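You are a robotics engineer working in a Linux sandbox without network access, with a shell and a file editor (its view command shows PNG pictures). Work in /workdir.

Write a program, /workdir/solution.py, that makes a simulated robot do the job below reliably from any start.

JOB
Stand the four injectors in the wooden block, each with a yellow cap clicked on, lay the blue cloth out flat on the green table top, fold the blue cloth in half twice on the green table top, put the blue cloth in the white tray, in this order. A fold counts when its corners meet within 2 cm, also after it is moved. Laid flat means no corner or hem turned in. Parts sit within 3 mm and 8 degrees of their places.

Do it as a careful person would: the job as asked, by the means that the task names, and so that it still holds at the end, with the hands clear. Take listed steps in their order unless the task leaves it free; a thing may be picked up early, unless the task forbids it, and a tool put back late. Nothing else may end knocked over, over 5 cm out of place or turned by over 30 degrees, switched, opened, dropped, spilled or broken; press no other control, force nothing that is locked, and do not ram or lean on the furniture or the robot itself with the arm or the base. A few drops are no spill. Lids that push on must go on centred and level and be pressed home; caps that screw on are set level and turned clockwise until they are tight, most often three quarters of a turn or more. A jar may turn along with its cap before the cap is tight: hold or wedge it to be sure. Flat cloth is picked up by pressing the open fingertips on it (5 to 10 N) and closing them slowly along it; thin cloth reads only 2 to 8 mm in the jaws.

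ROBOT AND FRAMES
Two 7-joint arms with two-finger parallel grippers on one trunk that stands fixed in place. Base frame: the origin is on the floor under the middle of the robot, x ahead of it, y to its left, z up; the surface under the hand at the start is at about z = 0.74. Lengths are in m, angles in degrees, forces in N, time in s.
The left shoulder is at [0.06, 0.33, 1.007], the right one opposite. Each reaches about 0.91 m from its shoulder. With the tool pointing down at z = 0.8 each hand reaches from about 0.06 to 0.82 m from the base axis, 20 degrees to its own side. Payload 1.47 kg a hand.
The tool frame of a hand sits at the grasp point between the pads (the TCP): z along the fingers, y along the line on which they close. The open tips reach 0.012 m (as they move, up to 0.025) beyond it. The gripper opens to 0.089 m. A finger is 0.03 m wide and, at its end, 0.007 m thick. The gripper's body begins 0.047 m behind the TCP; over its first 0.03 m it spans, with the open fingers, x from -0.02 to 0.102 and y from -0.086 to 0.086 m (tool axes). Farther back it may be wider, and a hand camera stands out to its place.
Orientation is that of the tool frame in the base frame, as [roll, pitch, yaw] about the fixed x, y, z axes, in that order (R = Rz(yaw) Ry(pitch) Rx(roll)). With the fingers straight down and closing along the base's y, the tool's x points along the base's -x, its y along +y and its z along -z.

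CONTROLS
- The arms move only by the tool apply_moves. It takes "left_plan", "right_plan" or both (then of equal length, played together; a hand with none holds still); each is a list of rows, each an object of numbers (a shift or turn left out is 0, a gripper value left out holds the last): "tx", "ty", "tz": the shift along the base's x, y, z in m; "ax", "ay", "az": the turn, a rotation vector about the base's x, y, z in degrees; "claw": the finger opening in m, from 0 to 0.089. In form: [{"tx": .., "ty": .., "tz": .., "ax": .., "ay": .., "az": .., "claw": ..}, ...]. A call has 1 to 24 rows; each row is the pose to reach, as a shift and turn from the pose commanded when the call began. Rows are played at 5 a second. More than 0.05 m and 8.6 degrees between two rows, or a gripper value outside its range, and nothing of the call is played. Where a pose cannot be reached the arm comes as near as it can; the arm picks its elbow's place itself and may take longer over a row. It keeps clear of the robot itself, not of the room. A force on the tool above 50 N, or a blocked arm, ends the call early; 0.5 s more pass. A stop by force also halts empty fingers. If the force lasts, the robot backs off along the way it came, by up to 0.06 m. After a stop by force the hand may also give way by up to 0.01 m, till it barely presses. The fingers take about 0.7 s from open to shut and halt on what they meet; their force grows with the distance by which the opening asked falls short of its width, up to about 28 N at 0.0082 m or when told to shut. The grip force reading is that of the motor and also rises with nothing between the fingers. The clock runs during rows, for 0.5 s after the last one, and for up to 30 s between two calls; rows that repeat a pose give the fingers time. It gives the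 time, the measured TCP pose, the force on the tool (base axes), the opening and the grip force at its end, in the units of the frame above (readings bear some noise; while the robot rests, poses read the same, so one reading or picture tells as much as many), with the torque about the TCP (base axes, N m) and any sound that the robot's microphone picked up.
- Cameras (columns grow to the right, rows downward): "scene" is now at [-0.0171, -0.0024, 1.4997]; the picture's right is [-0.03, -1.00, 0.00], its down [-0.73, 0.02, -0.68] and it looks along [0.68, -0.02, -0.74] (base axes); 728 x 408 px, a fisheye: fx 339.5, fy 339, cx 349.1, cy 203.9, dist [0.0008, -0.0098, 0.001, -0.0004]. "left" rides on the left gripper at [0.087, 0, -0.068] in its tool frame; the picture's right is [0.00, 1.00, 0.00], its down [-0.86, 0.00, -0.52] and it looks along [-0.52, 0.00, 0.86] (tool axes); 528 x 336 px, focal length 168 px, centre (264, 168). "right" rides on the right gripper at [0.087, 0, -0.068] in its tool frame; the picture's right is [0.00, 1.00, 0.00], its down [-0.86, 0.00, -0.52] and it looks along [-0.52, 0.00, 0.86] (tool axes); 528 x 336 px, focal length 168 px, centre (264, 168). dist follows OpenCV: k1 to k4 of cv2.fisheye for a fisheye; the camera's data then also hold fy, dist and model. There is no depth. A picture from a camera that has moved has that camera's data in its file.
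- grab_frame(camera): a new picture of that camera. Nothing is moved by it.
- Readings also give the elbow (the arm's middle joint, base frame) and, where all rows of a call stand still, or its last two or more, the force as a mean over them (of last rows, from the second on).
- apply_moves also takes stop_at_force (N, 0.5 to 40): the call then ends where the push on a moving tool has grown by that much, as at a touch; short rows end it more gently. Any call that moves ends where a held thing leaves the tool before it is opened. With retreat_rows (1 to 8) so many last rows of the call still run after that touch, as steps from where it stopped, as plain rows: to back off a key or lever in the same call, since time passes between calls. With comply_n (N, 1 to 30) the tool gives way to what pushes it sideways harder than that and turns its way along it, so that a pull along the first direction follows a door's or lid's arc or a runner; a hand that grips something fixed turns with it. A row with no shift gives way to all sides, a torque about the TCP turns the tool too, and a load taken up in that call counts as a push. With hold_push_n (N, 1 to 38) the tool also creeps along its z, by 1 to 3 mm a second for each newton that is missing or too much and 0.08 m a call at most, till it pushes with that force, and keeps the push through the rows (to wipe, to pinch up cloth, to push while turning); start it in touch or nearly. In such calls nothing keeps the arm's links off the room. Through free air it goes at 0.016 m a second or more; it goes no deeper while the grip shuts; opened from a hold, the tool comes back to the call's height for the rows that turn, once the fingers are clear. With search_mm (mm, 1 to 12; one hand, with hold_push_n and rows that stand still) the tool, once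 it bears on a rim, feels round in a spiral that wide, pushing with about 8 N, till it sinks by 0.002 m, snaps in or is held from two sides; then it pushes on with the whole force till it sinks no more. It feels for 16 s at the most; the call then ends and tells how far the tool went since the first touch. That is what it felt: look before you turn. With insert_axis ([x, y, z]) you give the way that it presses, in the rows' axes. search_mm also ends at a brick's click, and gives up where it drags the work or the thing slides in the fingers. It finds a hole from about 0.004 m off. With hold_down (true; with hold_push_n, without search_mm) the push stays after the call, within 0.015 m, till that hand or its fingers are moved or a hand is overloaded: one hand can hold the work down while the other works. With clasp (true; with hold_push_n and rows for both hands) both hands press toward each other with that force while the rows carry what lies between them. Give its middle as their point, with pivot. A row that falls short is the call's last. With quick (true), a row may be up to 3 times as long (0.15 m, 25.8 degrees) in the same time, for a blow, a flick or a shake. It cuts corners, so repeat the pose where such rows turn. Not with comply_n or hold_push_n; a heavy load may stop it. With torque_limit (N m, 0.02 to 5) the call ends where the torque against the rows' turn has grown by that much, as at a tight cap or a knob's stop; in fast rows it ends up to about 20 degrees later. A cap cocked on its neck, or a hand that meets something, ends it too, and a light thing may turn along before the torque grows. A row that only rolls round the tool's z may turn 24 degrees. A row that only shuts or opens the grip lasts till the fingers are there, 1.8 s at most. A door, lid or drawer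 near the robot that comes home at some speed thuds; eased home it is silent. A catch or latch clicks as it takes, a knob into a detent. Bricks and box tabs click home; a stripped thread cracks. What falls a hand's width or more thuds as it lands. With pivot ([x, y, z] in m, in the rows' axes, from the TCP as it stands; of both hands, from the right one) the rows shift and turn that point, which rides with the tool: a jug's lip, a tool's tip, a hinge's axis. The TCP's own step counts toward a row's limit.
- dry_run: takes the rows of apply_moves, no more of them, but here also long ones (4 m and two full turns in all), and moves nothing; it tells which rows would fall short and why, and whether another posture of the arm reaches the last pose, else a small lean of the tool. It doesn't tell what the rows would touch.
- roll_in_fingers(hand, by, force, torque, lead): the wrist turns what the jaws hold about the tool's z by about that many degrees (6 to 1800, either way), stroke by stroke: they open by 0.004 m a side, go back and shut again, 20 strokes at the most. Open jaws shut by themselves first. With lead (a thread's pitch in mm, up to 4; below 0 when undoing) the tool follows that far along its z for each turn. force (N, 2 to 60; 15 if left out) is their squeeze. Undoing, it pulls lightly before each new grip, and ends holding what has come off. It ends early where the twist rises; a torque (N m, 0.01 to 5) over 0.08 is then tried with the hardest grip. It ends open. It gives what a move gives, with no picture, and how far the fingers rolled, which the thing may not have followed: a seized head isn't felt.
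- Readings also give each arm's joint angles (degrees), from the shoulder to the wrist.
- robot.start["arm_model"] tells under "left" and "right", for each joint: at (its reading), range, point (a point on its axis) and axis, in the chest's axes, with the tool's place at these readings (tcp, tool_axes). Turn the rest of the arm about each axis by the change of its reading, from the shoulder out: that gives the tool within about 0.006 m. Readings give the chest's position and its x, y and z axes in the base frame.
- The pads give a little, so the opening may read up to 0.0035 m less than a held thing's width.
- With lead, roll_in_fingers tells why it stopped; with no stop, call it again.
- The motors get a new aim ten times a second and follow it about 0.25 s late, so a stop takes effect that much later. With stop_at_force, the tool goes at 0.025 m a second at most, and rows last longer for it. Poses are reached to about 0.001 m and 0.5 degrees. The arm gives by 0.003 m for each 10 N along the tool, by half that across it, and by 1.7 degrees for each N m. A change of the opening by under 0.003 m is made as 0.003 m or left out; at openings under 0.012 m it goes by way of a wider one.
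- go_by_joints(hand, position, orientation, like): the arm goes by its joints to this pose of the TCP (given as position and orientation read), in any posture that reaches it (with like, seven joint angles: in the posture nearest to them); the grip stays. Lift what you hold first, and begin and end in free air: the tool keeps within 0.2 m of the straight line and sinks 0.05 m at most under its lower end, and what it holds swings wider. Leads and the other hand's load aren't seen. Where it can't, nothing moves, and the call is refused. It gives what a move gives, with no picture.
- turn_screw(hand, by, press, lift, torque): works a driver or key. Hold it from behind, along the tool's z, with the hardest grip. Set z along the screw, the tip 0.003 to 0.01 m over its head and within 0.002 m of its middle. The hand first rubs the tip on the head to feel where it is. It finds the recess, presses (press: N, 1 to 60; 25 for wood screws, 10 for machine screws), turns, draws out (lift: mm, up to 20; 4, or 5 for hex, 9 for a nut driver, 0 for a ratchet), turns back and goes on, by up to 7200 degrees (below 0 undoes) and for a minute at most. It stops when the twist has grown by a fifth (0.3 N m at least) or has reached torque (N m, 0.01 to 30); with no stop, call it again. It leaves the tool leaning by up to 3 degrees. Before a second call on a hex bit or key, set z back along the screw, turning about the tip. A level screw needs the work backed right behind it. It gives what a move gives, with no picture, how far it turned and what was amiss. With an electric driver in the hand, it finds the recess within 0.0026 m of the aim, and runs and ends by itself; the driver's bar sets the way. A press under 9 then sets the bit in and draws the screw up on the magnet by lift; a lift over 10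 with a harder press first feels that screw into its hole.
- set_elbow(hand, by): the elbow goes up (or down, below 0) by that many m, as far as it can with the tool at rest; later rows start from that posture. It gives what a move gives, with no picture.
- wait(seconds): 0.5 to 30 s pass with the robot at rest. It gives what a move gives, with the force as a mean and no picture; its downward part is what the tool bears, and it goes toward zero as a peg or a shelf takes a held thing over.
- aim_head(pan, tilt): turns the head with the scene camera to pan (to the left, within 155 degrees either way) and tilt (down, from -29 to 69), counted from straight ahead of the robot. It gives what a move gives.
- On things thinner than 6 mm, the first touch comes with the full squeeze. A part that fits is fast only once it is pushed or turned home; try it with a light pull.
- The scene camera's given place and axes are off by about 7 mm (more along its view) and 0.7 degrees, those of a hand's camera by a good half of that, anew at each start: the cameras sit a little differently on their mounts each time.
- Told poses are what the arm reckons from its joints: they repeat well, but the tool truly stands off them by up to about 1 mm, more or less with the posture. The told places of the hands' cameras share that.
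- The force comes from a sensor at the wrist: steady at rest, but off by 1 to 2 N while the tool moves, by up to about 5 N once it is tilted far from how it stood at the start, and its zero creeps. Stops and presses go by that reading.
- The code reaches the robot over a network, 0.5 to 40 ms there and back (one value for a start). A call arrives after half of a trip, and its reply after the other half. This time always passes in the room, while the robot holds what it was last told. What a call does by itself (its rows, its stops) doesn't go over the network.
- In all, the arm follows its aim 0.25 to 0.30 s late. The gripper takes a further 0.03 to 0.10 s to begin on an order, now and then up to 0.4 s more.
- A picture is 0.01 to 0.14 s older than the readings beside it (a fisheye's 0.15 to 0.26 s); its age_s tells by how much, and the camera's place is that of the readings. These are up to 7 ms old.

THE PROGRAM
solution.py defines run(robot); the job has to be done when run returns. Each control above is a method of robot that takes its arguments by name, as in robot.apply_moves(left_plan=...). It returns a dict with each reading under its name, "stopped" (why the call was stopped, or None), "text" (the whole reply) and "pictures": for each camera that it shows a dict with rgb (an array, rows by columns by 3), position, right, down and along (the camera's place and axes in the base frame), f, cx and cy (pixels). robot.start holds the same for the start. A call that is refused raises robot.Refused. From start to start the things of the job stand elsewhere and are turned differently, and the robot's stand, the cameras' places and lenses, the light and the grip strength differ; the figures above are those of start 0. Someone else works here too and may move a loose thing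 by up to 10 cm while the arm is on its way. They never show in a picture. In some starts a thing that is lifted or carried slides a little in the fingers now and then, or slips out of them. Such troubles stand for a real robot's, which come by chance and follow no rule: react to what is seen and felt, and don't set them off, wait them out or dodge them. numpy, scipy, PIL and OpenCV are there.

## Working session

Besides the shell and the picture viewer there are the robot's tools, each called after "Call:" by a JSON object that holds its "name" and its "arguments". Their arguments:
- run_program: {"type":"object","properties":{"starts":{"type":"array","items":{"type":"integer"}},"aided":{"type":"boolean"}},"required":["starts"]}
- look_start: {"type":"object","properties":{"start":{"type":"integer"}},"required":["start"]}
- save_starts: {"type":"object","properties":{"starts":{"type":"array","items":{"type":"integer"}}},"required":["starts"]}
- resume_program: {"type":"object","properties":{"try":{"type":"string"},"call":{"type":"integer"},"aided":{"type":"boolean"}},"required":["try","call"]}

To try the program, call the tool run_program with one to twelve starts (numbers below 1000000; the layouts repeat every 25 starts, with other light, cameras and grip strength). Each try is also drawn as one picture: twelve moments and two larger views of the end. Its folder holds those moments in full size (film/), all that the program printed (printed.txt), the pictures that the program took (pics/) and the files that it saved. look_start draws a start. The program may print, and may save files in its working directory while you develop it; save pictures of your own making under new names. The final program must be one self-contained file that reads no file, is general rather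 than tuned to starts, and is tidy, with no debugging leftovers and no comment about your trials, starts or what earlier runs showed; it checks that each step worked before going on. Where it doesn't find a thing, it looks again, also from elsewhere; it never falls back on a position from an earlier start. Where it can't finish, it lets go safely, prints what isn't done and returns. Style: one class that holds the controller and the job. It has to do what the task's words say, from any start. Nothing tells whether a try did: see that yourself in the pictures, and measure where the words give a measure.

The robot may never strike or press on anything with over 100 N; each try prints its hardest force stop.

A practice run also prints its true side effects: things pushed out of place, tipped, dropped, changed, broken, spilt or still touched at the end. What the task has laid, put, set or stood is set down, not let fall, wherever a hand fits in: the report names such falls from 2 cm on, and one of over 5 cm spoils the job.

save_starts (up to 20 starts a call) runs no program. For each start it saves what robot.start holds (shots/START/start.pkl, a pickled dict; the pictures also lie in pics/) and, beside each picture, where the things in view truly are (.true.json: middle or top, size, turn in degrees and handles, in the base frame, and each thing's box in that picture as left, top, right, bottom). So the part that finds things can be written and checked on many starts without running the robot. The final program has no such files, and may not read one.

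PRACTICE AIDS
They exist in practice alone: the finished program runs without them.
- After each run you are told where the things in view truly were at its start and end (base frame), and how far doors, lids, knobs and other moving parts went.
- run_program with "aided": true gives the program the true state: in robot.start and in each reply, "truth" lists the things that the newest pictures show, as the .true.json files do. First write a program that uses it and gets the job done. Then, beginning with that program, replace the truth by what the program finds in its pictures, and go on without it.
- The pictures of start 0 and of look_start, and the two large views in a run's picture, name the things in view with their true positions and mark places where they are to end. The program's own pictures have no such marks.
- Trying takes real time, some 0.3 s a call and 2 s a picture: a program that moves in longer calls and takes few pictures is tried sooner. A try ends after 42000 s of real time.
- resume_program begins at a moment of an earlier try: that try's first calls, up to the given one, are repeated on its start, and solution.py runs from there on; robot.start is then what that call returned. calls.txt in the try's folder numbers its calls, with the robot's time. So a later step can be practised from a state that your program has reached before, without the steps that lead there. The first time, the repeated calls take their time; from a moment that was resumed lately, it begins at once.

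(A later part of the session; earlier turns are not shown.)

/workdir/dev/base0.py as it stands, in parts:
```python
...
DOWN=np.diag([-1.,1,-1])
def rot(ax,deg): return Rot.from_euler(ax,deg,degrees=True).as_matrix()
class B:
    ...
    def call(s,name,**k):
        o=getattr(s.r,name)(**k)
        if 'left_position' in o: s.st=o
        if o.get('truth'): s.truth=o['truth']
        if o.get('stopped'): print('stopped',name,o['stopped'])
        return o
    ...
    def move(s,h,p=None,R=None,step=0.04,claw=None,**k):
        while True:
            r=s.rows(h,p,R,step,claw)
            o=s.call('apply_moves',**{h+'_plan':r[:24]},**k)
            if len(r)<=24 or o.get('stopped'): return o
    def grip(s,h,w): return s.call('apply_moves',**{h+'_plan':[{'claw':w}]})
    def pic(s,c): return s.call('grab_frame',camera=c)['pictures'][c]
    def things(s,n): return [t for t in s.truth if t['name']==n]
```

Call:
{"name": "run_program", "arguments": {"starts": [0], "aided": true}}

```text
start 0: the program ran to its end; ended at 19 s after 20 calls; force stops 0; side effects: none; picture: runs/002_start0/film.png
truly, at the start (base frame, m): tested injector middle [0.479, 0.44, 0.765], turned 80.0 degrees; tested injector middle [0.352, 0.429, 0.765], turned 96.0 degrees; tested injector middle [0.52, 0.402, 0.802], turned -90.0 degrees; tested injector middle [0.52, 0.356, 0.802], turned -90.0 degrees; yellow dust cap middle [0.3, 0.455, 0.759], turned 31.0 degrees; yellow dust cap middle [0.314, 0.287, 0.747], turned -14.0 degrees; yellow dust cap middle [0.359, 0.501, 0.759], turned -96.0 degrees; yellow dust cap middle [0.324, 0.373, 0.759], turned 127.0 degrees; blue cloth middle [0.406, -0.185, 0.763], its own corners [[0.502, -0.134, 0.741], [0.456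, -0.232, 0.741], [0.359, -0.194, 0.801], [0.428, -0.095, 0.741]], 21% lying open; green table top top [0.62, 0.24, 0.74], turned -90.0 degrees; cloth tray top [0.719, 0.362, 0.744], turned -97.0 degrees; carrying block middle [0.422, 0.425, 0.777], turned -90.0 degrees; injector board middle [0.43, 0.425, 0.77], turned -90.0 degrees; orange t-shirt middle [0.413, 0.705, 0.783], its own corners (two of the hem, then the upper outer ends) [[0.294, 0.705, 0.749], [0.452, 0.721, 0.745], [0.314, 0.589, 0.756], [0.336, 0.786, 0.749]], the middle of its top edge [0.541, 0.634, 0.746], 14% lying open; laundry tray middle [0.42, 0.697, 0.762], turned -90.0 degrees; white tray middle [0.719, 0.362, 0.751], turned -97.0 degrees
truly, at the end (base frame, m): tested injector middle [0.494, 0.442, 0.764], turned -178.0 degrees; tested injector middle [0.362, 0.399, 0.765], turned 12.0 degrees; tested injector middle [0.52, 0.402, 0.802], turned -90.0 degrees; tested injector middle [0.52, 0.355, 0.802], turned -88.0 degrees; yellow dust cap middle [0.3, 0.455, 0.759], turned 31.0 degrees; yellow dust cap middle [0.314, 0.287, 0.747], turned -14.0 degrees; yellow dust cap middle [0.359, 0.501, 0.759], turned -96.0 degrees; yellow dust cap middle [0.324, 0.373, 0.759], turned 127.0 degrees; blue cloth middle [0.406, -0.185, 0.763], its own corners [[0.502, -0.134, 0.741], [0.456, -0.232, 0.741], [0.359, -0.194, 0.801], [0.428, -0.095, 0.741]], 21% lying open; green table top top [0.62, 0.24, 0.74], turned -90.0 degrees; cloth tray top [0.719, 0.362, 0.744], turned -97.0 degrees; orange t-shirt middle [0.413, 0.705, 0.783], its own corners (two of the hem, then the upper outer ends) [[0.294, 0.705, 0.749], [0.452, 0.721, 0.745], [0.314, 0.589, 0.756], [0.336, 0.786, 0.749]], the middle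 of its top edge [0.541, 0.634, 0.746], 14% lying open; yellow peg middle [0.635, -0.155, 0.746], turned 5.0 degrees; red peg middle [0.635, -0.105, 0.746], turned -4.0 degrees; laundry tray middle [0.42, 0.697, 0.762], turned -90.0 degrees; carrying block middle [0.455, 0.426, 0.777], turned -90.0 degrees
<class 'list'> 16
dict_keys(['stopped', 'text', 'clock', 'left_position', 'left_orientation', 'left_force', 'left_torque', 'left_gripper_width', 'left_grasp_force', 'left_joint angles', 'left_elbow', 'right_position', 'right_orientation', 'right_force', 'right_torque', 'right_gripper_width', 'right_grasp_force', 'right_joint angles', 'right_elbow', "left joints allow a turn about the tool's z of", 'chest position', 'chest axes', 'head pan, tilt', 'truth', 'pictures']) dict_keys([])
clock: 1.2
left_position: [0.4299, 0.4249, 0.9399]
left_orientation: [179.9, 0.0, 179.9]
left_force: [0.2, -0.1, 0.0]
left_torque: [0.03, 0.02, 0.0]
left_gripper_width: 0.0888
left_grasp_force: 0.1
left_joint angles: [-59.6, -20.6, 42.2, 136.8, 15.7, 59.7, 152.5]
left_elbow: [0.0572, 0.2551, 1.295]
right_position: [0.463, -0.0012, 1.0907]
right_orientation: [-179.9, -0.1, -180.0]
right_force: [0.1, 0.0, 0.1]
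right_torque: [0.0, 0.01, -0.01]
right_gripper_width: 0.0888
right_grasp_force: 0.0
right_joint angles: [26.4, 9.0, 14.3, 86.0, -2.2, 85.4, -139.2]
right_elbow: [0.1399, -0.2759, 1.2879]
left joints allow a turn about the tool's z of: [340.0, -60.0]
chest position: [-0.0, 0.0002, 1.0069]
chest axes: [[1.0, 0.0, -0.0001], [0.0, 1.0, 0.0], [0.0001, 0.0, 1.0]]
head pan, tilt: [-1.6, 47.3]
[0.4312 0.4248 1.0196] [ 0.0044 -0.0013 -1.    ]
[0.3524 0.4242 0.9222] [ 0.0081 -0.0011 -1.    ]
[0.4797 0.4241 0.9257] [-0.0036 -0.0017 -1.    ]
```

```bash
cd /workdir; ls runs/002_start0 runs/002_start0/*/; cat runs/002_start0/calls.txt | cut -c1-200 | head -30; cat > dev/mont.py <<'E'
import cv2,numpy as np,sys
# mont.py out cols scale files...
out,cols,sc=sys.argv[1],int(sys.argv[2]),float(sys.argv[3])
ims=[]
for f in sys.argv[4:]:
    crop=None
    if '@' in f: f,c=f.split('@'); crop=list(map(int,c.split(',')))
    im=cv2.imread(f)
    if crop: im=im[crop[1]:crop[3],crop[0]:crop[2]]
    im=cv2.resize(im,None,fx=sc,fy=sc,interpolation=cv2.INTER_CUBIC if sc>1 else cv2.INTER_AREA)
    cv2.putText(im,f.split('/')[-1][:-4],(2,12),0,0.4,(0,255,255),1); ims.append(im)
H=max(i.shape[0] for i in ims);W=max(i.shape[1] for i in ims)
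ims=[np.pad(i,((0,H-i.shape[0]),(0,W-i.shape[1]),(0,0))) for i in ims]
while len(ims)%cols: ims.append(ims[0]*0)
cv2.imwrite(out,np.vstack([np.hstack(ims[i:i+cols]) for i in range(0,len(ims),cols)]))
E
python3 dev/mont.py /tmp/a.png 2 1.4 $(ls runs/002_start0/pics/*_left.png | tail -n +2)
```

```text
runs/002_start0:
calls.txt
film
film.png
pics
printed.txt
solution.py

runs/002_start0/film/:
00_0s.png
01_0s.png
02_6s.png
03_6s.png
04_11s.png
05_11s.png
06_17s.png
07_17s.png
08_19s.png
09_19s.png
10_19s.png
11_19s.png

runs/002_start0/pics/:
000_left.json
000_left.png
000_right.json
000_right.png
000_scene.json
000_scene.png
002_left.json
002_left.png
004_left.json
004_left.png
006_left.json
006_left.png
009_left.json
009_left.png
012_left.json
012_left.png
014_left.json
014_left.png
018_left.json
018_left.png
022_right.json
022_right.png
023_scene.json
023_scene.png
1 1.2 s apply_moves
2 1.2 s grab_frame
3 2.7 s apply_moves
4 2.7 s grab_frame
5 4.1 s apply_moves
6 4.1 s grab_frame
7 5.6 s apply_moves
8 5.6 s grab_frame
9 7.1 s apply_moves
10 8.3 s apply_moves
11 8.3 s grab_frame
12 9.5 s apply_moves
13 9.5 s grab_frame
14 11.1 s apply_moves
15 14.3 s apply_moves
16 14.3 s grab_frame
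17 17.3 s apply_moves
18 19.4 s apply_moves
19 19.4 s grab_frame
20 19.4 s grab_frame
```

View /tmp/a.png

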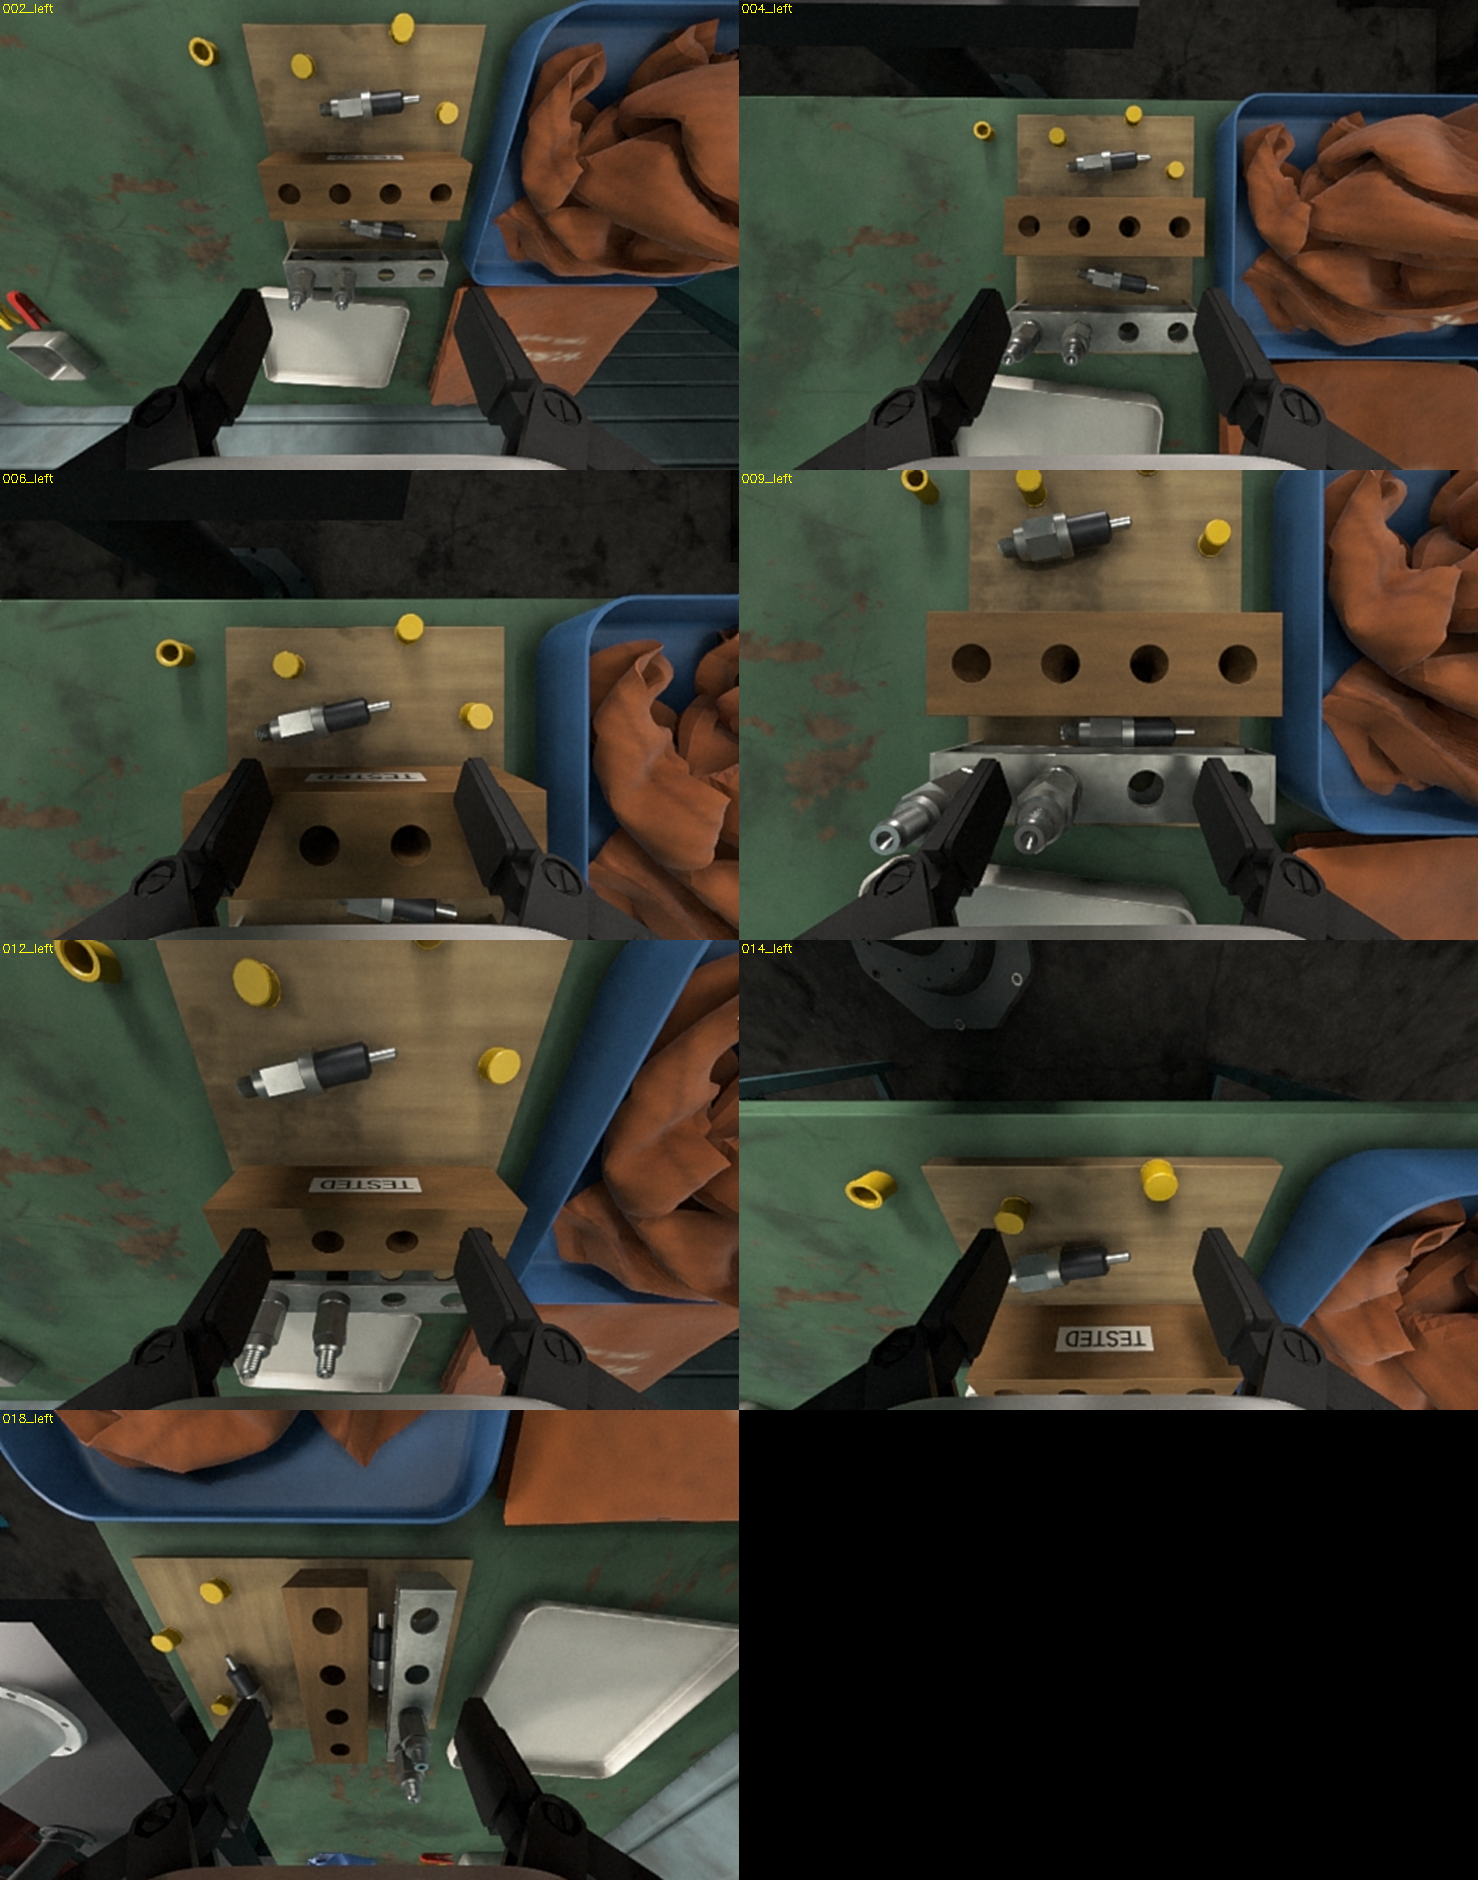

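```bash
cd /workdir; python3 dev/mont.py /tmp/a.png 2 1.4 runs/002_start0/pics/022_right.png runs/002_start0/pics/023_scene.png@100,70,628,406;  python3 dev/mont.py /tmp/b.png 2 4 runs/002_start0/pics/012_left.png@150,50,310,130 runs/002_start0/pics/012_left.png@150,230,310,330 runs/002_start0/pics/009_left.png@80,170,280,290 runs/002_start0/pics/014_left.png@60,140,260,260
```

```text
(no output)
```

View /tmp/a.png

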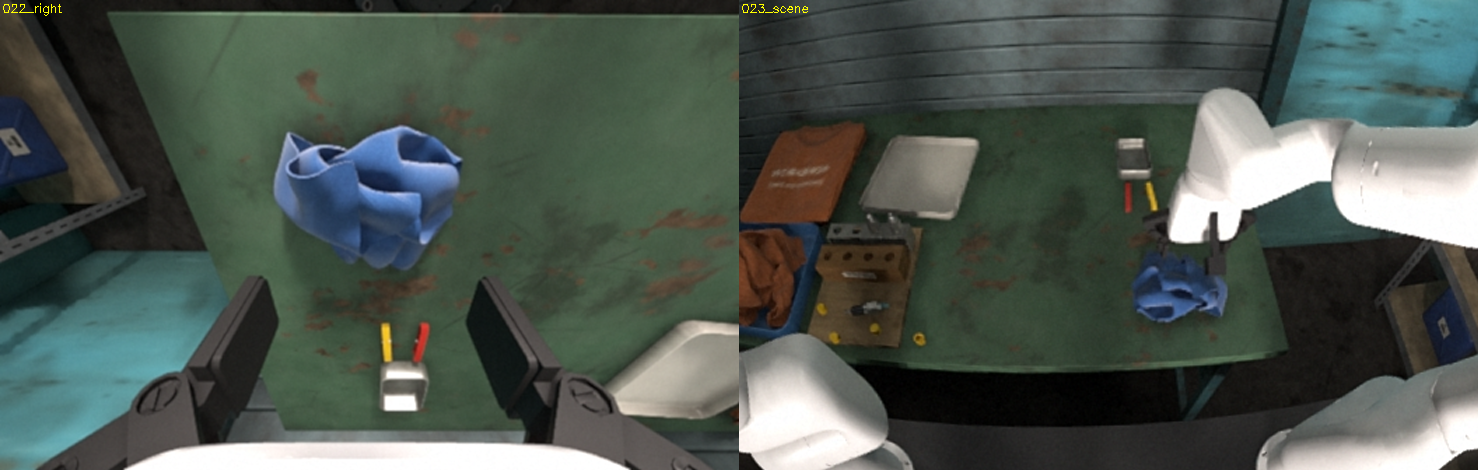

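View /tmp/b.png

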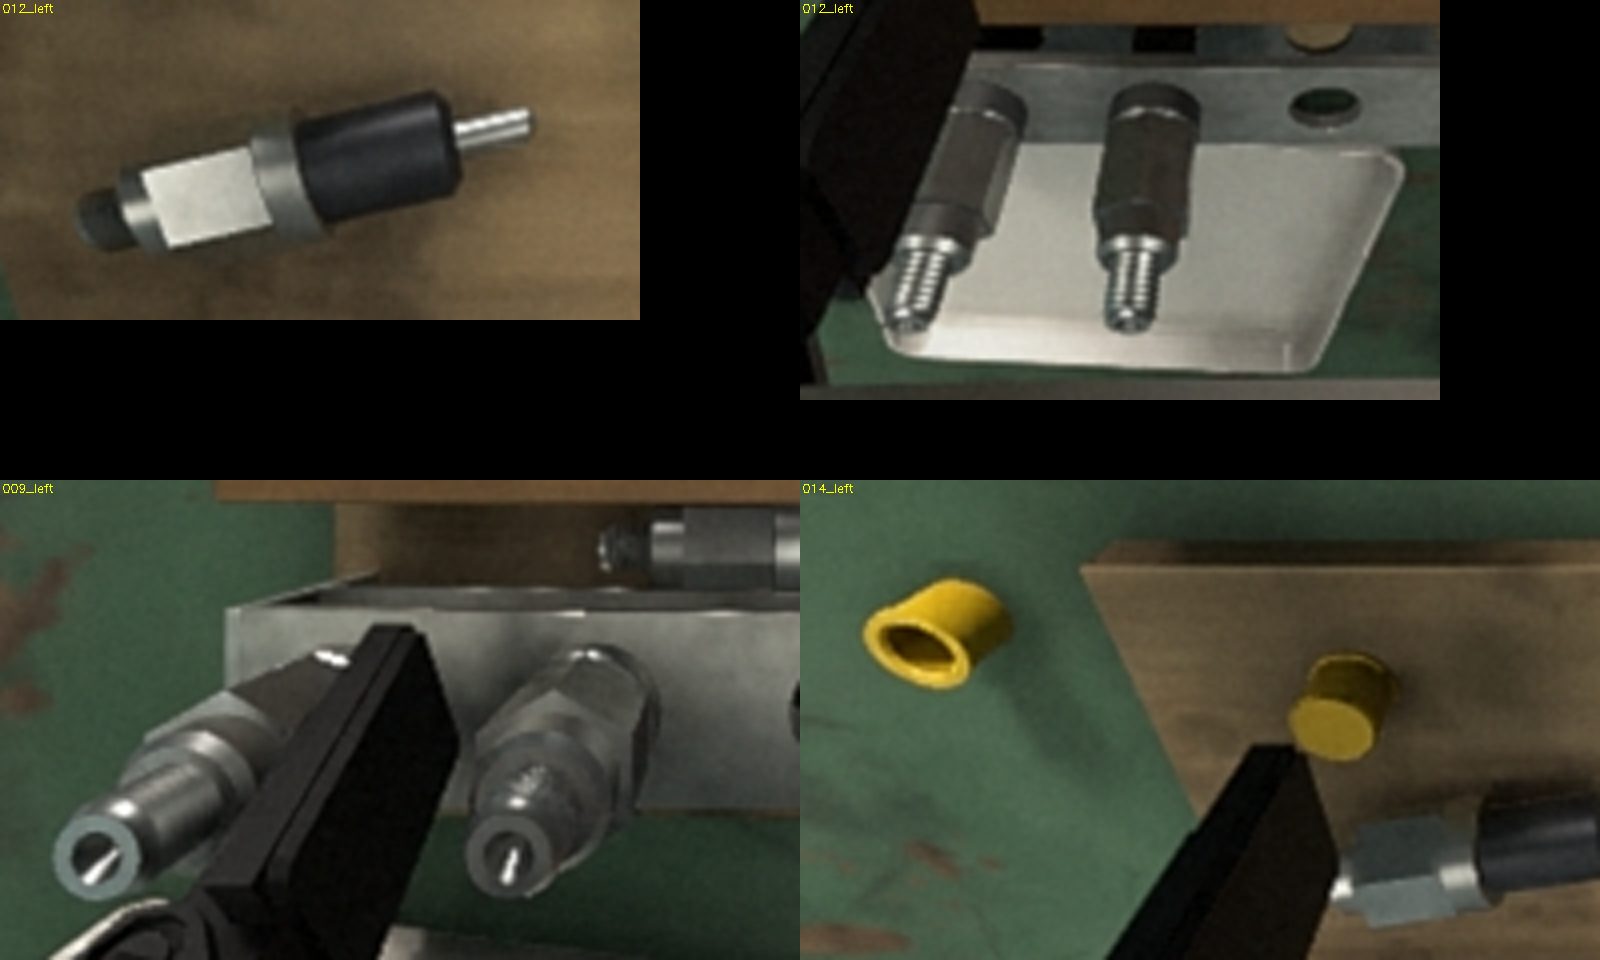

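```bash
cd /workdir; cat dev/base0.py > solution.py; cat >> solution.py <<'E'
def run(robot):
    b=B(robot)
    def cl():
        b.pic('scene')
        for c in b.things('blue cloth'): print(b.st['clock'],c)
    c=np.array(b.things('blue cloth')[0]['own_corners'][0])
    b.move('right',[c[0]-.01,c[1]-.005,0.85],DOWN,claw=0.04)
    o=b.move('right',[c[0]-.01,c[1]-.005,0.74],stop_at_force=5); print(o['right_position'],o['right_force'])
    o=b.call('apply_moves',right_plan=[{'claw':w} for w in np.linspace(0.035,0,8)],hold_push_n=6); print(o['right_position'],o['right_force'],o['right_gripper_width'],o['right_grasp_force'])
    b.pic('right')
    b.move('right',[0.5,-0.1,0.95]); cl()
    o=b.move('right',[0.5,0.0,1.22]); cl(); print(o['right_position'],o['right_force'],o['right_gripper_width'],o['right_grasp_force'])
    b.call('wait',seconds=2); cl(); b.pic('right')
    R=rot('x',-60)@rot('z',90)@DOWN
    b.move('left',[0.5,0.33,1.1],R); b.pic('left')
    b.move('right',[0.65,0.0,0.9]);cl()
    b.move('right',[0.35,0.0,0.78]);cl()
    b.grip('right',0.05)
    b.move('right',[0.45,-0.0,1.0]);cl(); b.pic('right')
E
```

```text
(no output)
```

Call:
{"name": "run_program", "arguments": {"starts": [0], "aided": true}}

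```text
start 0: the program ran to its end; ended at 30 s after 21 calls; force stops 0; side effects: none; picture: runs/003_start0/film.png
truly, at the start (base frame, m): tested injector middle [0.479, 0.44, 0.765], turned 80.0 degrees; tested injector middle [0.352, 0.429, 0.765], turned 96.0 degrees; tested injector middle [0.52, 0.402, 0.802], turned -90.0 degrees; tested injector middle [0.52, 0.356, 0.802], turned -90.0 degrees; yellow dust cap middle [0.3, 0.455, 0.759], turned 31.0 degrees; yellow dust cap middle [0.314, 0.287, 0.747], turned -14.0 degrees; yellow dust cap middle [0.359, 0.501, 0.759], turned -96.0 degrees; yellow dust cap middle [0.324, 0.373, 0.759], turned 127.0 degrees; blue cloth middle [0.406, -0.185, 0.763], its own corners [[0.502, -0.134, 0.741], [0.456, -0.232, 0.741], [0.359, -0.194, 0.801], [0.428, -0.095, 0.741]], 21% lying open; green table top top [0.62, 0.24, 0.74], turned -90.0 degrees; cloth tray top [0.719, 0.362, 0.744], turned -97.0 degrees; carrying block middle [0.422, 0.425, 0.777], turned -90.0 degrees; injector board middle [0.43, 0.425, 0.77], turned -90.0 degrees; orange t-shirt middle [0.413, 0.705, 0.783], its own corners (two of the hem, then the upper outer ends) [[0.294, 0.705, 0.749], [0.452, 0.721, 0.745], [0.314, 0.589, 0.756], [0.336, 0.786, 0.749]], the middle of its top edge [0.541, 0.634, 0.746], 14% lying open; laundry tray middle [0.42, 0.697, 0.762], turned -90.0 degrees; white tray middle [0.719, 0.362, 0.751], turned -97.0 degrees
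truly, at the end (base frame, m): tested injector middle [0.479, 0.44, 0.765], turned 80.0 degrees; tested injector middle [0.352, 0.429, 0.765], turned 96.0 degrees; tested injector middle [0.52, 0.402, 0.802], turned -90.0 degrees; tested injector middle [0.52, 0.356, 0.802], turned -90.0 degrees; yellow dust cap middle [0.3, 0.455, 0.759], turned 31.0 degrees; yellow dust cap middle [0.314, 0.287, 0.747], turned -14.0 degrees; yellow dust cap middle [0.359, 0.501, 0.759], turned -96.0 degrees; yellow dust cap middle [0.324, 0.373, 0.759], turned 127.0 degrees; blue cloth middle [0.462, 0.004, 0.756], its own corners [[0.297, 0.004, 0.783], [0.532, 0.01, 0.749], [0.463, -0.049, 0.741], [0.507, 0.076, 0.786]], 31% lying open; green table top top [0.62, 0.24, 0.74], turned -90.0 degrees; cloth tray top [0.719, 0.362, 0.744], turned -97.0 degrees; carrying block middle [0.422, 0.425, 0.777], turned -90.0 degrees; injector board middle [0.43, 0.425, 0.77], turned -90.0 degrees; red peg middle [0.635, -0.105, 0.746], turned -4.0 degrees; yellow peg middle [0.635, -0.155, 0.746], turned 5.0 degrees; white tray middle [0.719, 0.362, 0.751], turned -97.0 degrees
stopped apply_moves stopped in row 3 (right hand): the force on the tool changed by as much as was asked; the commanded pose now lies on the row's line, as far along as the tool got
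[0.4921, -0.1392, 0.7657] [-0.2, 0.5, 1.6]
[0.493, -0.1389, 0.7663] [-0.6, -0.4, 6.2] 0.0022 28.2
11.9 {'name': 'blue cloth', 'centre': [0.424, -0.134, 0.787], 'corners': [[0.311, -0.132, 0.777], [0.41, -0.22, 0.765], [0.529, -0.151, 0.752], [0.395, 0.001, 0.741]], 'top_z': 0.935, 'own_corners': [[0.507, -0.1, 0.934], [0.493, -0.208, 0.741], [0.335, -0.122, 0.741], [0.395, 0.001, 0.741]], 'lies_open': 0.32}
14.2 {'name': 'blue cloth', 'centre': [0.468, -0.004, 0.985], 'corners': [[0.405, -0.024, 0.875], [0.49, -0.049, 0.838], [0.524, 0.028, 0.93], [0.438, 0.034, 0.905]], 'top_z': 1.194, 'own_corners': [[0.508, -0.005, 1.193], [0.466, 0.026, 0.905], [0.497, -0.04, 0.784], [0.524, 0.028, 0.93]], 'lies_open': 0.11}
[0.499, -0.0054, 1.2066] [-0.4, 0.2, -0.1] 0.0022 28.1
16.8 {'name': 'blue cloth', 'centre': [0.463, -0.008, 0.985], 'corners': [[0.397, -0.01, 0.876], [0.469, -0.059, 0.839], [0.525, -0.012, 0.843], [0.444, 0.038, 0.905]], 'top_z': 1.194, 'own_corners': [[0.508, -0.004, 1.194], [0.46, 0.019, 0.905], [0.477, -0.053, 0.785], [0.521, -0.001, 0.928]], 'lies_open': 0.1}
23.6 {'name': 'blue cloth', 'centre': [0.558, 0.003, 0.77], 'corners': [[0.469, -0.007, 0.764], [0.507, -0.095, 0.744], [0.659, 0.0, 0.886], [0.568, 0.103, 0.741]], 'top_z': 0.887, 'own_corners': [[0.659, 0.0, 0.886], [0.545, 0.006, 0.741], [0.488, -0.056, 0.741], [0.591, 0.063, 0.741]], 'lies_open': 0.21}
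26.0 {'name': 'blue cloth', 'centre': [0.462, 0.004, 0.757], 'corners': [[0.316, 0.016, 0.756], [0.469, -0.094, 0.741], [0.579, -0.051, 0.742], [0.496, 0.102, 0.751]], 'top_z': 0.797, 'own_corners': [[0.36, 0.0, 0.767], [0.532, 0.01, 0.749], [0.463, -0.049, 0.741], [0.509, 0.077, 0.786]], 'lies_open': 0.29}
29.6 {'name': 'blue cloth', 'centre': [0.462, 0.004, 0.756], 'corners': [[0.294, 0.005, 0.768], [0.469, -0.094, 0.741], [0.579, -0.051, 0.741], [0.496, 0.102, 0.751]], 'top_z': 0.795, 'own_corners': [[0.297, 0.004, 0.783], [0.532, 0.01, 0.749], [0.463, -0.049, 0.741], [0.507, 0.076, 0.786]], 'lies_open': 0.31}
```

```bash
cd /workdir; d=$(ls -d runs/* | tail -1); python3 dev/mont.py /tmp/a.png 3 0.9 $(ls $d/pics/*.png | tail -n +4)
```

```text
(no output)
```

View /tmp/a.png

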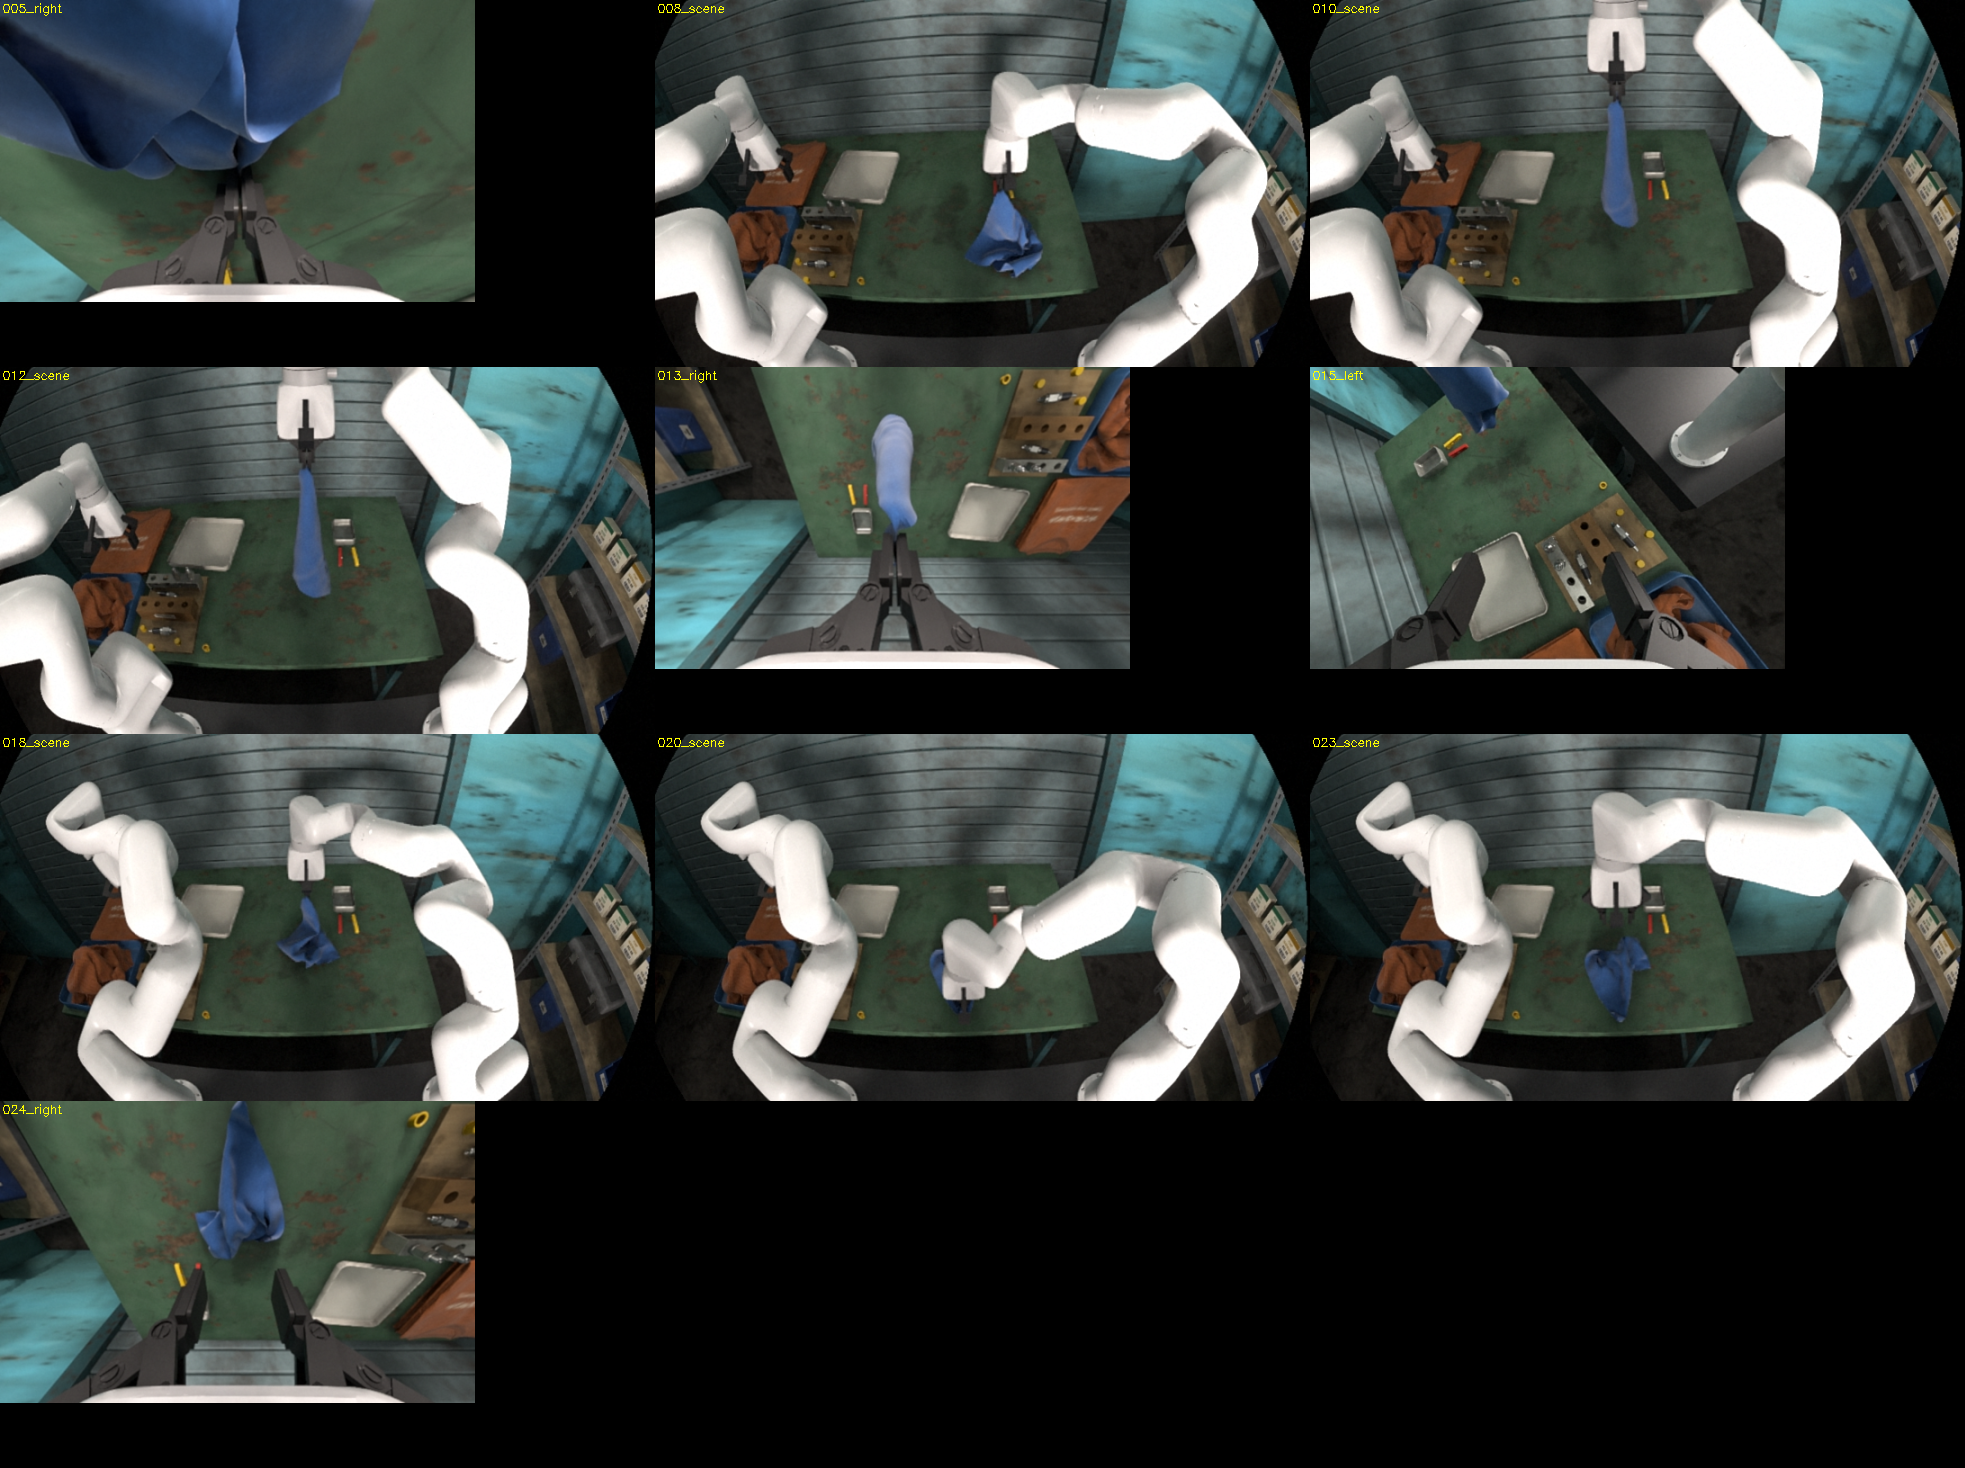

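```bash
cd /workdir; cat > dev/00_head.py <<'E'
"""Stand four capped injectors in the block, then spread, fold and put away the blue cloth."""
import cv2
import numpy as np
from scipy import ndimage
from scipy.optimize import least_squares, minimize
from scipy.spatial.transform import Rotation

HANDS = ("left", "right")
OTHER = {"left": "right", "right": "left"}
SIDE = {"left": 1.0, "right": -1.0}
UP = np.array([0.0, 0.0, 1.0])
DOWN = np.diag([-1.0, 1.0, -1.0])
OPEN = 0.089
CAMERA_AT = np.array([0.087, 0.0, -0.068])


def unit(v):
    v = np.asarray(v, float)
    return v / max(np.linalg.norm(v), 1e-12)


def heading(degrees):
    return np.array([np.cos(np.radians(degrees)), np.sin(np.radians(degrees)), 0.0])


def bearing(v):
    return float(np.degrees(np.arctan2(v[1], v[0])))


def at(xy, z):
    return np.array([xy[0], xy[1], z], float)


def attitude(angles):
    """Tool axes for (yaw, pitch, roll) counted from fingers down, camera toward the robot."""
    return Rotation.from_euler("ZYX", angles, degrees=True).as_matrix() @ DOWN


def tip_reach(opening):
    """How far the fingertips stand beyond the TCP at this opening."""
    return -0.030 + np.sqrt(0.055 ** 2 - (opening / 2 - 0.009) ** 2)


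class Trouble(Exception):
    """A step could not be done."""


E
cat > dev/10_motion.py <<'E'
class Job:
    def __init__(self, robot):
        self.robot = robot
        self.state = robot.start
        self.angles = {hand: np.zeros(3) for hand in HANDS}
        self.table = 0.74

    # ------------------------------------------------------------------ motion

    def call(self, name, **arguments):
        reply = getattr(self.robot, name)(**arguments)
        if "left_position" in reply:
            self.state = reply
        return reply

    def position(self, hand):
        return np.array(self.state[hand + "_position"], float)

    def axes(self, hand):
        return Rotation.from_euler("xyz", self.state[hand + "_orientation"], degrees=True).as_matrix()

    def width(self, hand):
        return self.state[hand + "_gripper_width"]

    def force(self, hand):
        return np.array(self.state[hand + "_force"], float)

    def follow(self, paths, step=0.045, claws=None, **options):
        """Lead the hands together through their waypoints, each a (position, angles) or a position."""
        tracks = {}
        for hand, path in paths.items():
            track = [np.r_[self.position(hand), self.angles[hand]]]
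            for point in path:
                place, angles = point if isinstance(point, tuple) else (point, track[-1][3:])
                track.append(np.r_[track[-1][:3] if place is None else place, angles])
            tracks[hand] = np.array(track, float)
        turn = 22.0 if options.get("quick") else 7.8
        legs = np.max([np.maximum(np.linalg.norm(np.diff(t[:, :3], axis=0), axis=1) / step,
                                  np.linalg.norm(np.diff(t[:, 3:], axis=0), axis=1) / turn)
                       for t in tracks.values()], axis=0)
        marks = np.r_[0, np.cumsum(np.maximum(np.ceil(legs - 1e-6), 1))]
        ticks = np.arange(1, marks[-1] + 1)
        poses = {hand: np.stack([np.interp(ticks, marks, column) for column in track.T], axis=1)
                 for hand, track in tracks.items()}
        batch = 8 if options.get("quick") else 22
        for first in range(0, len(ticks), batch):
            plans = {}
            for hand in paths:
                place, axes = self.position(hand), self.axes(hand)
                rows = []
                for pose in poses[hand][first:first + batch]:
                    spin = Rotation.from_matrix(attitude(pose[3:]) @ axes.T).as_rotvec(degrees=True)
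                    row = dict(zip(("tx", "ty", "tz", "ax", "ay", "az"), map(float, np.r_[pose[:3] - place, spin])))
                    if claws and hand in claws:
                        row["claw"] = float(claws[hand])
                    rows.append(row)
                plans[hand + "_plan"] = rows
            reply = self.call("apply_moves", **plans, **options)
            for hand in paths:
                self.angles[hand] = self.nearest_angles(hand, poses[hand][first:first + batch, 3:])
            if reply["stopped"]:
                return False
        return all(np.linalg.norm(self.position(hand) - tracks[hand][-1, :3]) < 0.006 for hand in paths)

    def nearest_angles(self, hand, candidates):
        """The hand's true (yaw, pitch, roll), with the yaw unwrapped like the nearest candidate."""
        axes = self.axes(hand)
        candidates = np.vstack([candidates[::-1], self.angles[hand]])
        errors = [Rotation.from_matrix(attitude(c) @ axes.T).magnitude() for c in candidates]
        near = candidates[int(np.argmin(errors))]
        if min(errors) < 0.02:
            return near.copy()
        true = Rotation.from_matrix(axes @ DOWN).as_euler("ZYX", degrees=True)
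        return near + (true - near + 180) % 360 - 180

    def move(self, hand, place=None, angles=None, claw=None, **options):
        angles = self.angles[hand] if angles is None else angles
        return self.follow({hand: [(place, angles)]}, claws=None if claw is None else {hand: claw}, **options)

    def grip(self, hands, opening):
        hands = [hands] if isinstance(hands, str) else hands
        self.call("apply_moves", **{hand + "_plan": [{"claw": float(opening)}] for hand in hands})

E
cat > dev/build.py <<'E'
import sys,glob
parts=sorted(glob.glob('/workdir/dev/[0-9][0-9]_*.py'))
s=''.join(open(p).read() for p in parts)
if len(sys.argv)>1:
    s=s.replace('\ndef run(robot):','\ndef run_final(robot):')
    s+='\n'+open('/workdir/dev/dbg.py').read()+'\n'+open(sys.argv[1]).read()
open('/workdir/solution.py','w').write(s)
open('/workdir/dev/built.py','w').write(s)
E
cat > dev/dbg.py <<'E'
import time, pickle
np.set_printoptions(precision=4,suppress=True,linewidth=200)
class Dbg(Job):
    truth=None
    def call(s,name,**k):
        o=Job.call(s,name,**k)
        s.n=getattr(s,'n',0)+1
        if o.get('truth'): s.truth=o['truth']
        if o.get('stopped') and not k.get('stop_at_force'): print('  #%d STOP'%s.n,name,o['stopped'])
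        for line in o['text'].split('\n'):
            if ': ' not in line or line.split(': ')[0].startswith(('sound','heard')): 
                if line.strip() and not line.startswith('stopped'): print('  #%d TEXT'%s.n,line[:250])
        return o
    def things(s,n): return [t for t in (s.truth or s.robot.start['truth']) if t['name']==n]
    def pic(s,c): return s.call('grab_frame',camera=c)['pictures'][c]
    def cl(s,tag='',cam='scene'):
        s.pic(cam)
        for c in s.things('blue cloth'):
            print('#%d %.1f %s'%(s.n,s.state['clock'],tag),c['own_corners'],c['lies_open'],c['top_z'],'w',s.width('left'),s.width('right'))
            return np.array(c['own_corners'])
    def resume(s):
        for h in HANDS:
            a=Rotation.from_matrix(s.axes(h)@DOWN).as_euler('ZYX',degrees=True)
            j=s.state[h+'_joint angles'][6]
            a[0]=(a[0]+SIDE[h]*135+180)%360-180-SIDE[h]*135
            s.angles[h]=a
E
cat > dev/e1.py <<'E'
def pinch(j,h,p,yaw,op=0.04):
    j.follow({h:[(at(p,max(0.86,j.position(h)[2]-0.1)),(yaw,0,0)),at(p,0.775)]},claws={h:op})
    j.call('apply_moves',**{h+'_plan':[{}]*3},hold_push_n=6)
    z=j.position(h)[2]; f=j.force(h)
    j.call('apply_moves',**{h+'_plan':[{'claw':w} for w in np.linspace(op*0.85,0,6)]},hold_push_n=6)
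    print('pinch',h,z,f,j.position(h),j.force(h),j.width(h))
def run(robot):
    j=Dbg(robot); t0=time.time()
    bd=np.array(j.things('injector board')[0]['centre'])
    cx,cy=bd[0]+0.0,bd[1]-0.42
    c=np.array(j.things('blue cloth')[0]['centre'])
    j.move('left',[cx,cy+0.35,1.05],(-90,0,0))
    pinch(j,'right',c,90)
    j.move('right',at(c,1.12)); j.move('right',[cx,cy+0.12,1.12]); k=j.cl('hang'); print(time.time()-t0)
    L=1.12-k[:,2].min(); a=int(np.argmin(k[:,2]))
    j.follow({'right':[[cx,cy+0.12,0.74+L],[cx,cy-0.02,0.74+L*0.6],[cx,cy-0.25,0.82]]},step=0.04)
    k=j.cl('drag')
    j.grip('right',0.05); j.move('right',[cx,cy-0.3,1.0])
    k=j.cl('free')
    pinch(j,'left',k[a]+[0,-0.012,0],-90)
    j.move('left',at(k[a],1.19)); j.move('left',[cx,cy-0.05,1.19]); k=j.cl('hang');print(j.position('left'))
    j.follow({'left':[[cx,cy-0.05,1.17],[cx,cy+0.1,0.98],[cx,cy+0.27,0.84]]},step=0.04)
    k=j.cl('drag'); c=(a+2)%4
    pinch(j,'right',k[c]+[0,0.012,0],90)
    j.follow({'left':[[cx,cy+0.19,1.05]],'right':[[cx,cy-0.19,1.05]]}); k=j.cl('diag'); print(j.force('left'),j.force('right'))
    j.follow({'left':[[cx+.1,cy+0.19,0.97],[cx-.1,cy+0.19,0.79]],'right':[[cx+.1,cy-0.19,0.97],[cx-.1,cy-0.19,0.79]]},step=0.03)
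    j.grip(HANDS,0.04)
    j.follow({'left':[[cx,cy+0.3,1.0]],'right':[([cx-0.05,cy,1.0],(0,20,0))]}); k=j.cl('tri','right'); print(time.time()-t0)
E
python3 dev/build.py dev/e1.py
```

```text
(no output)
```

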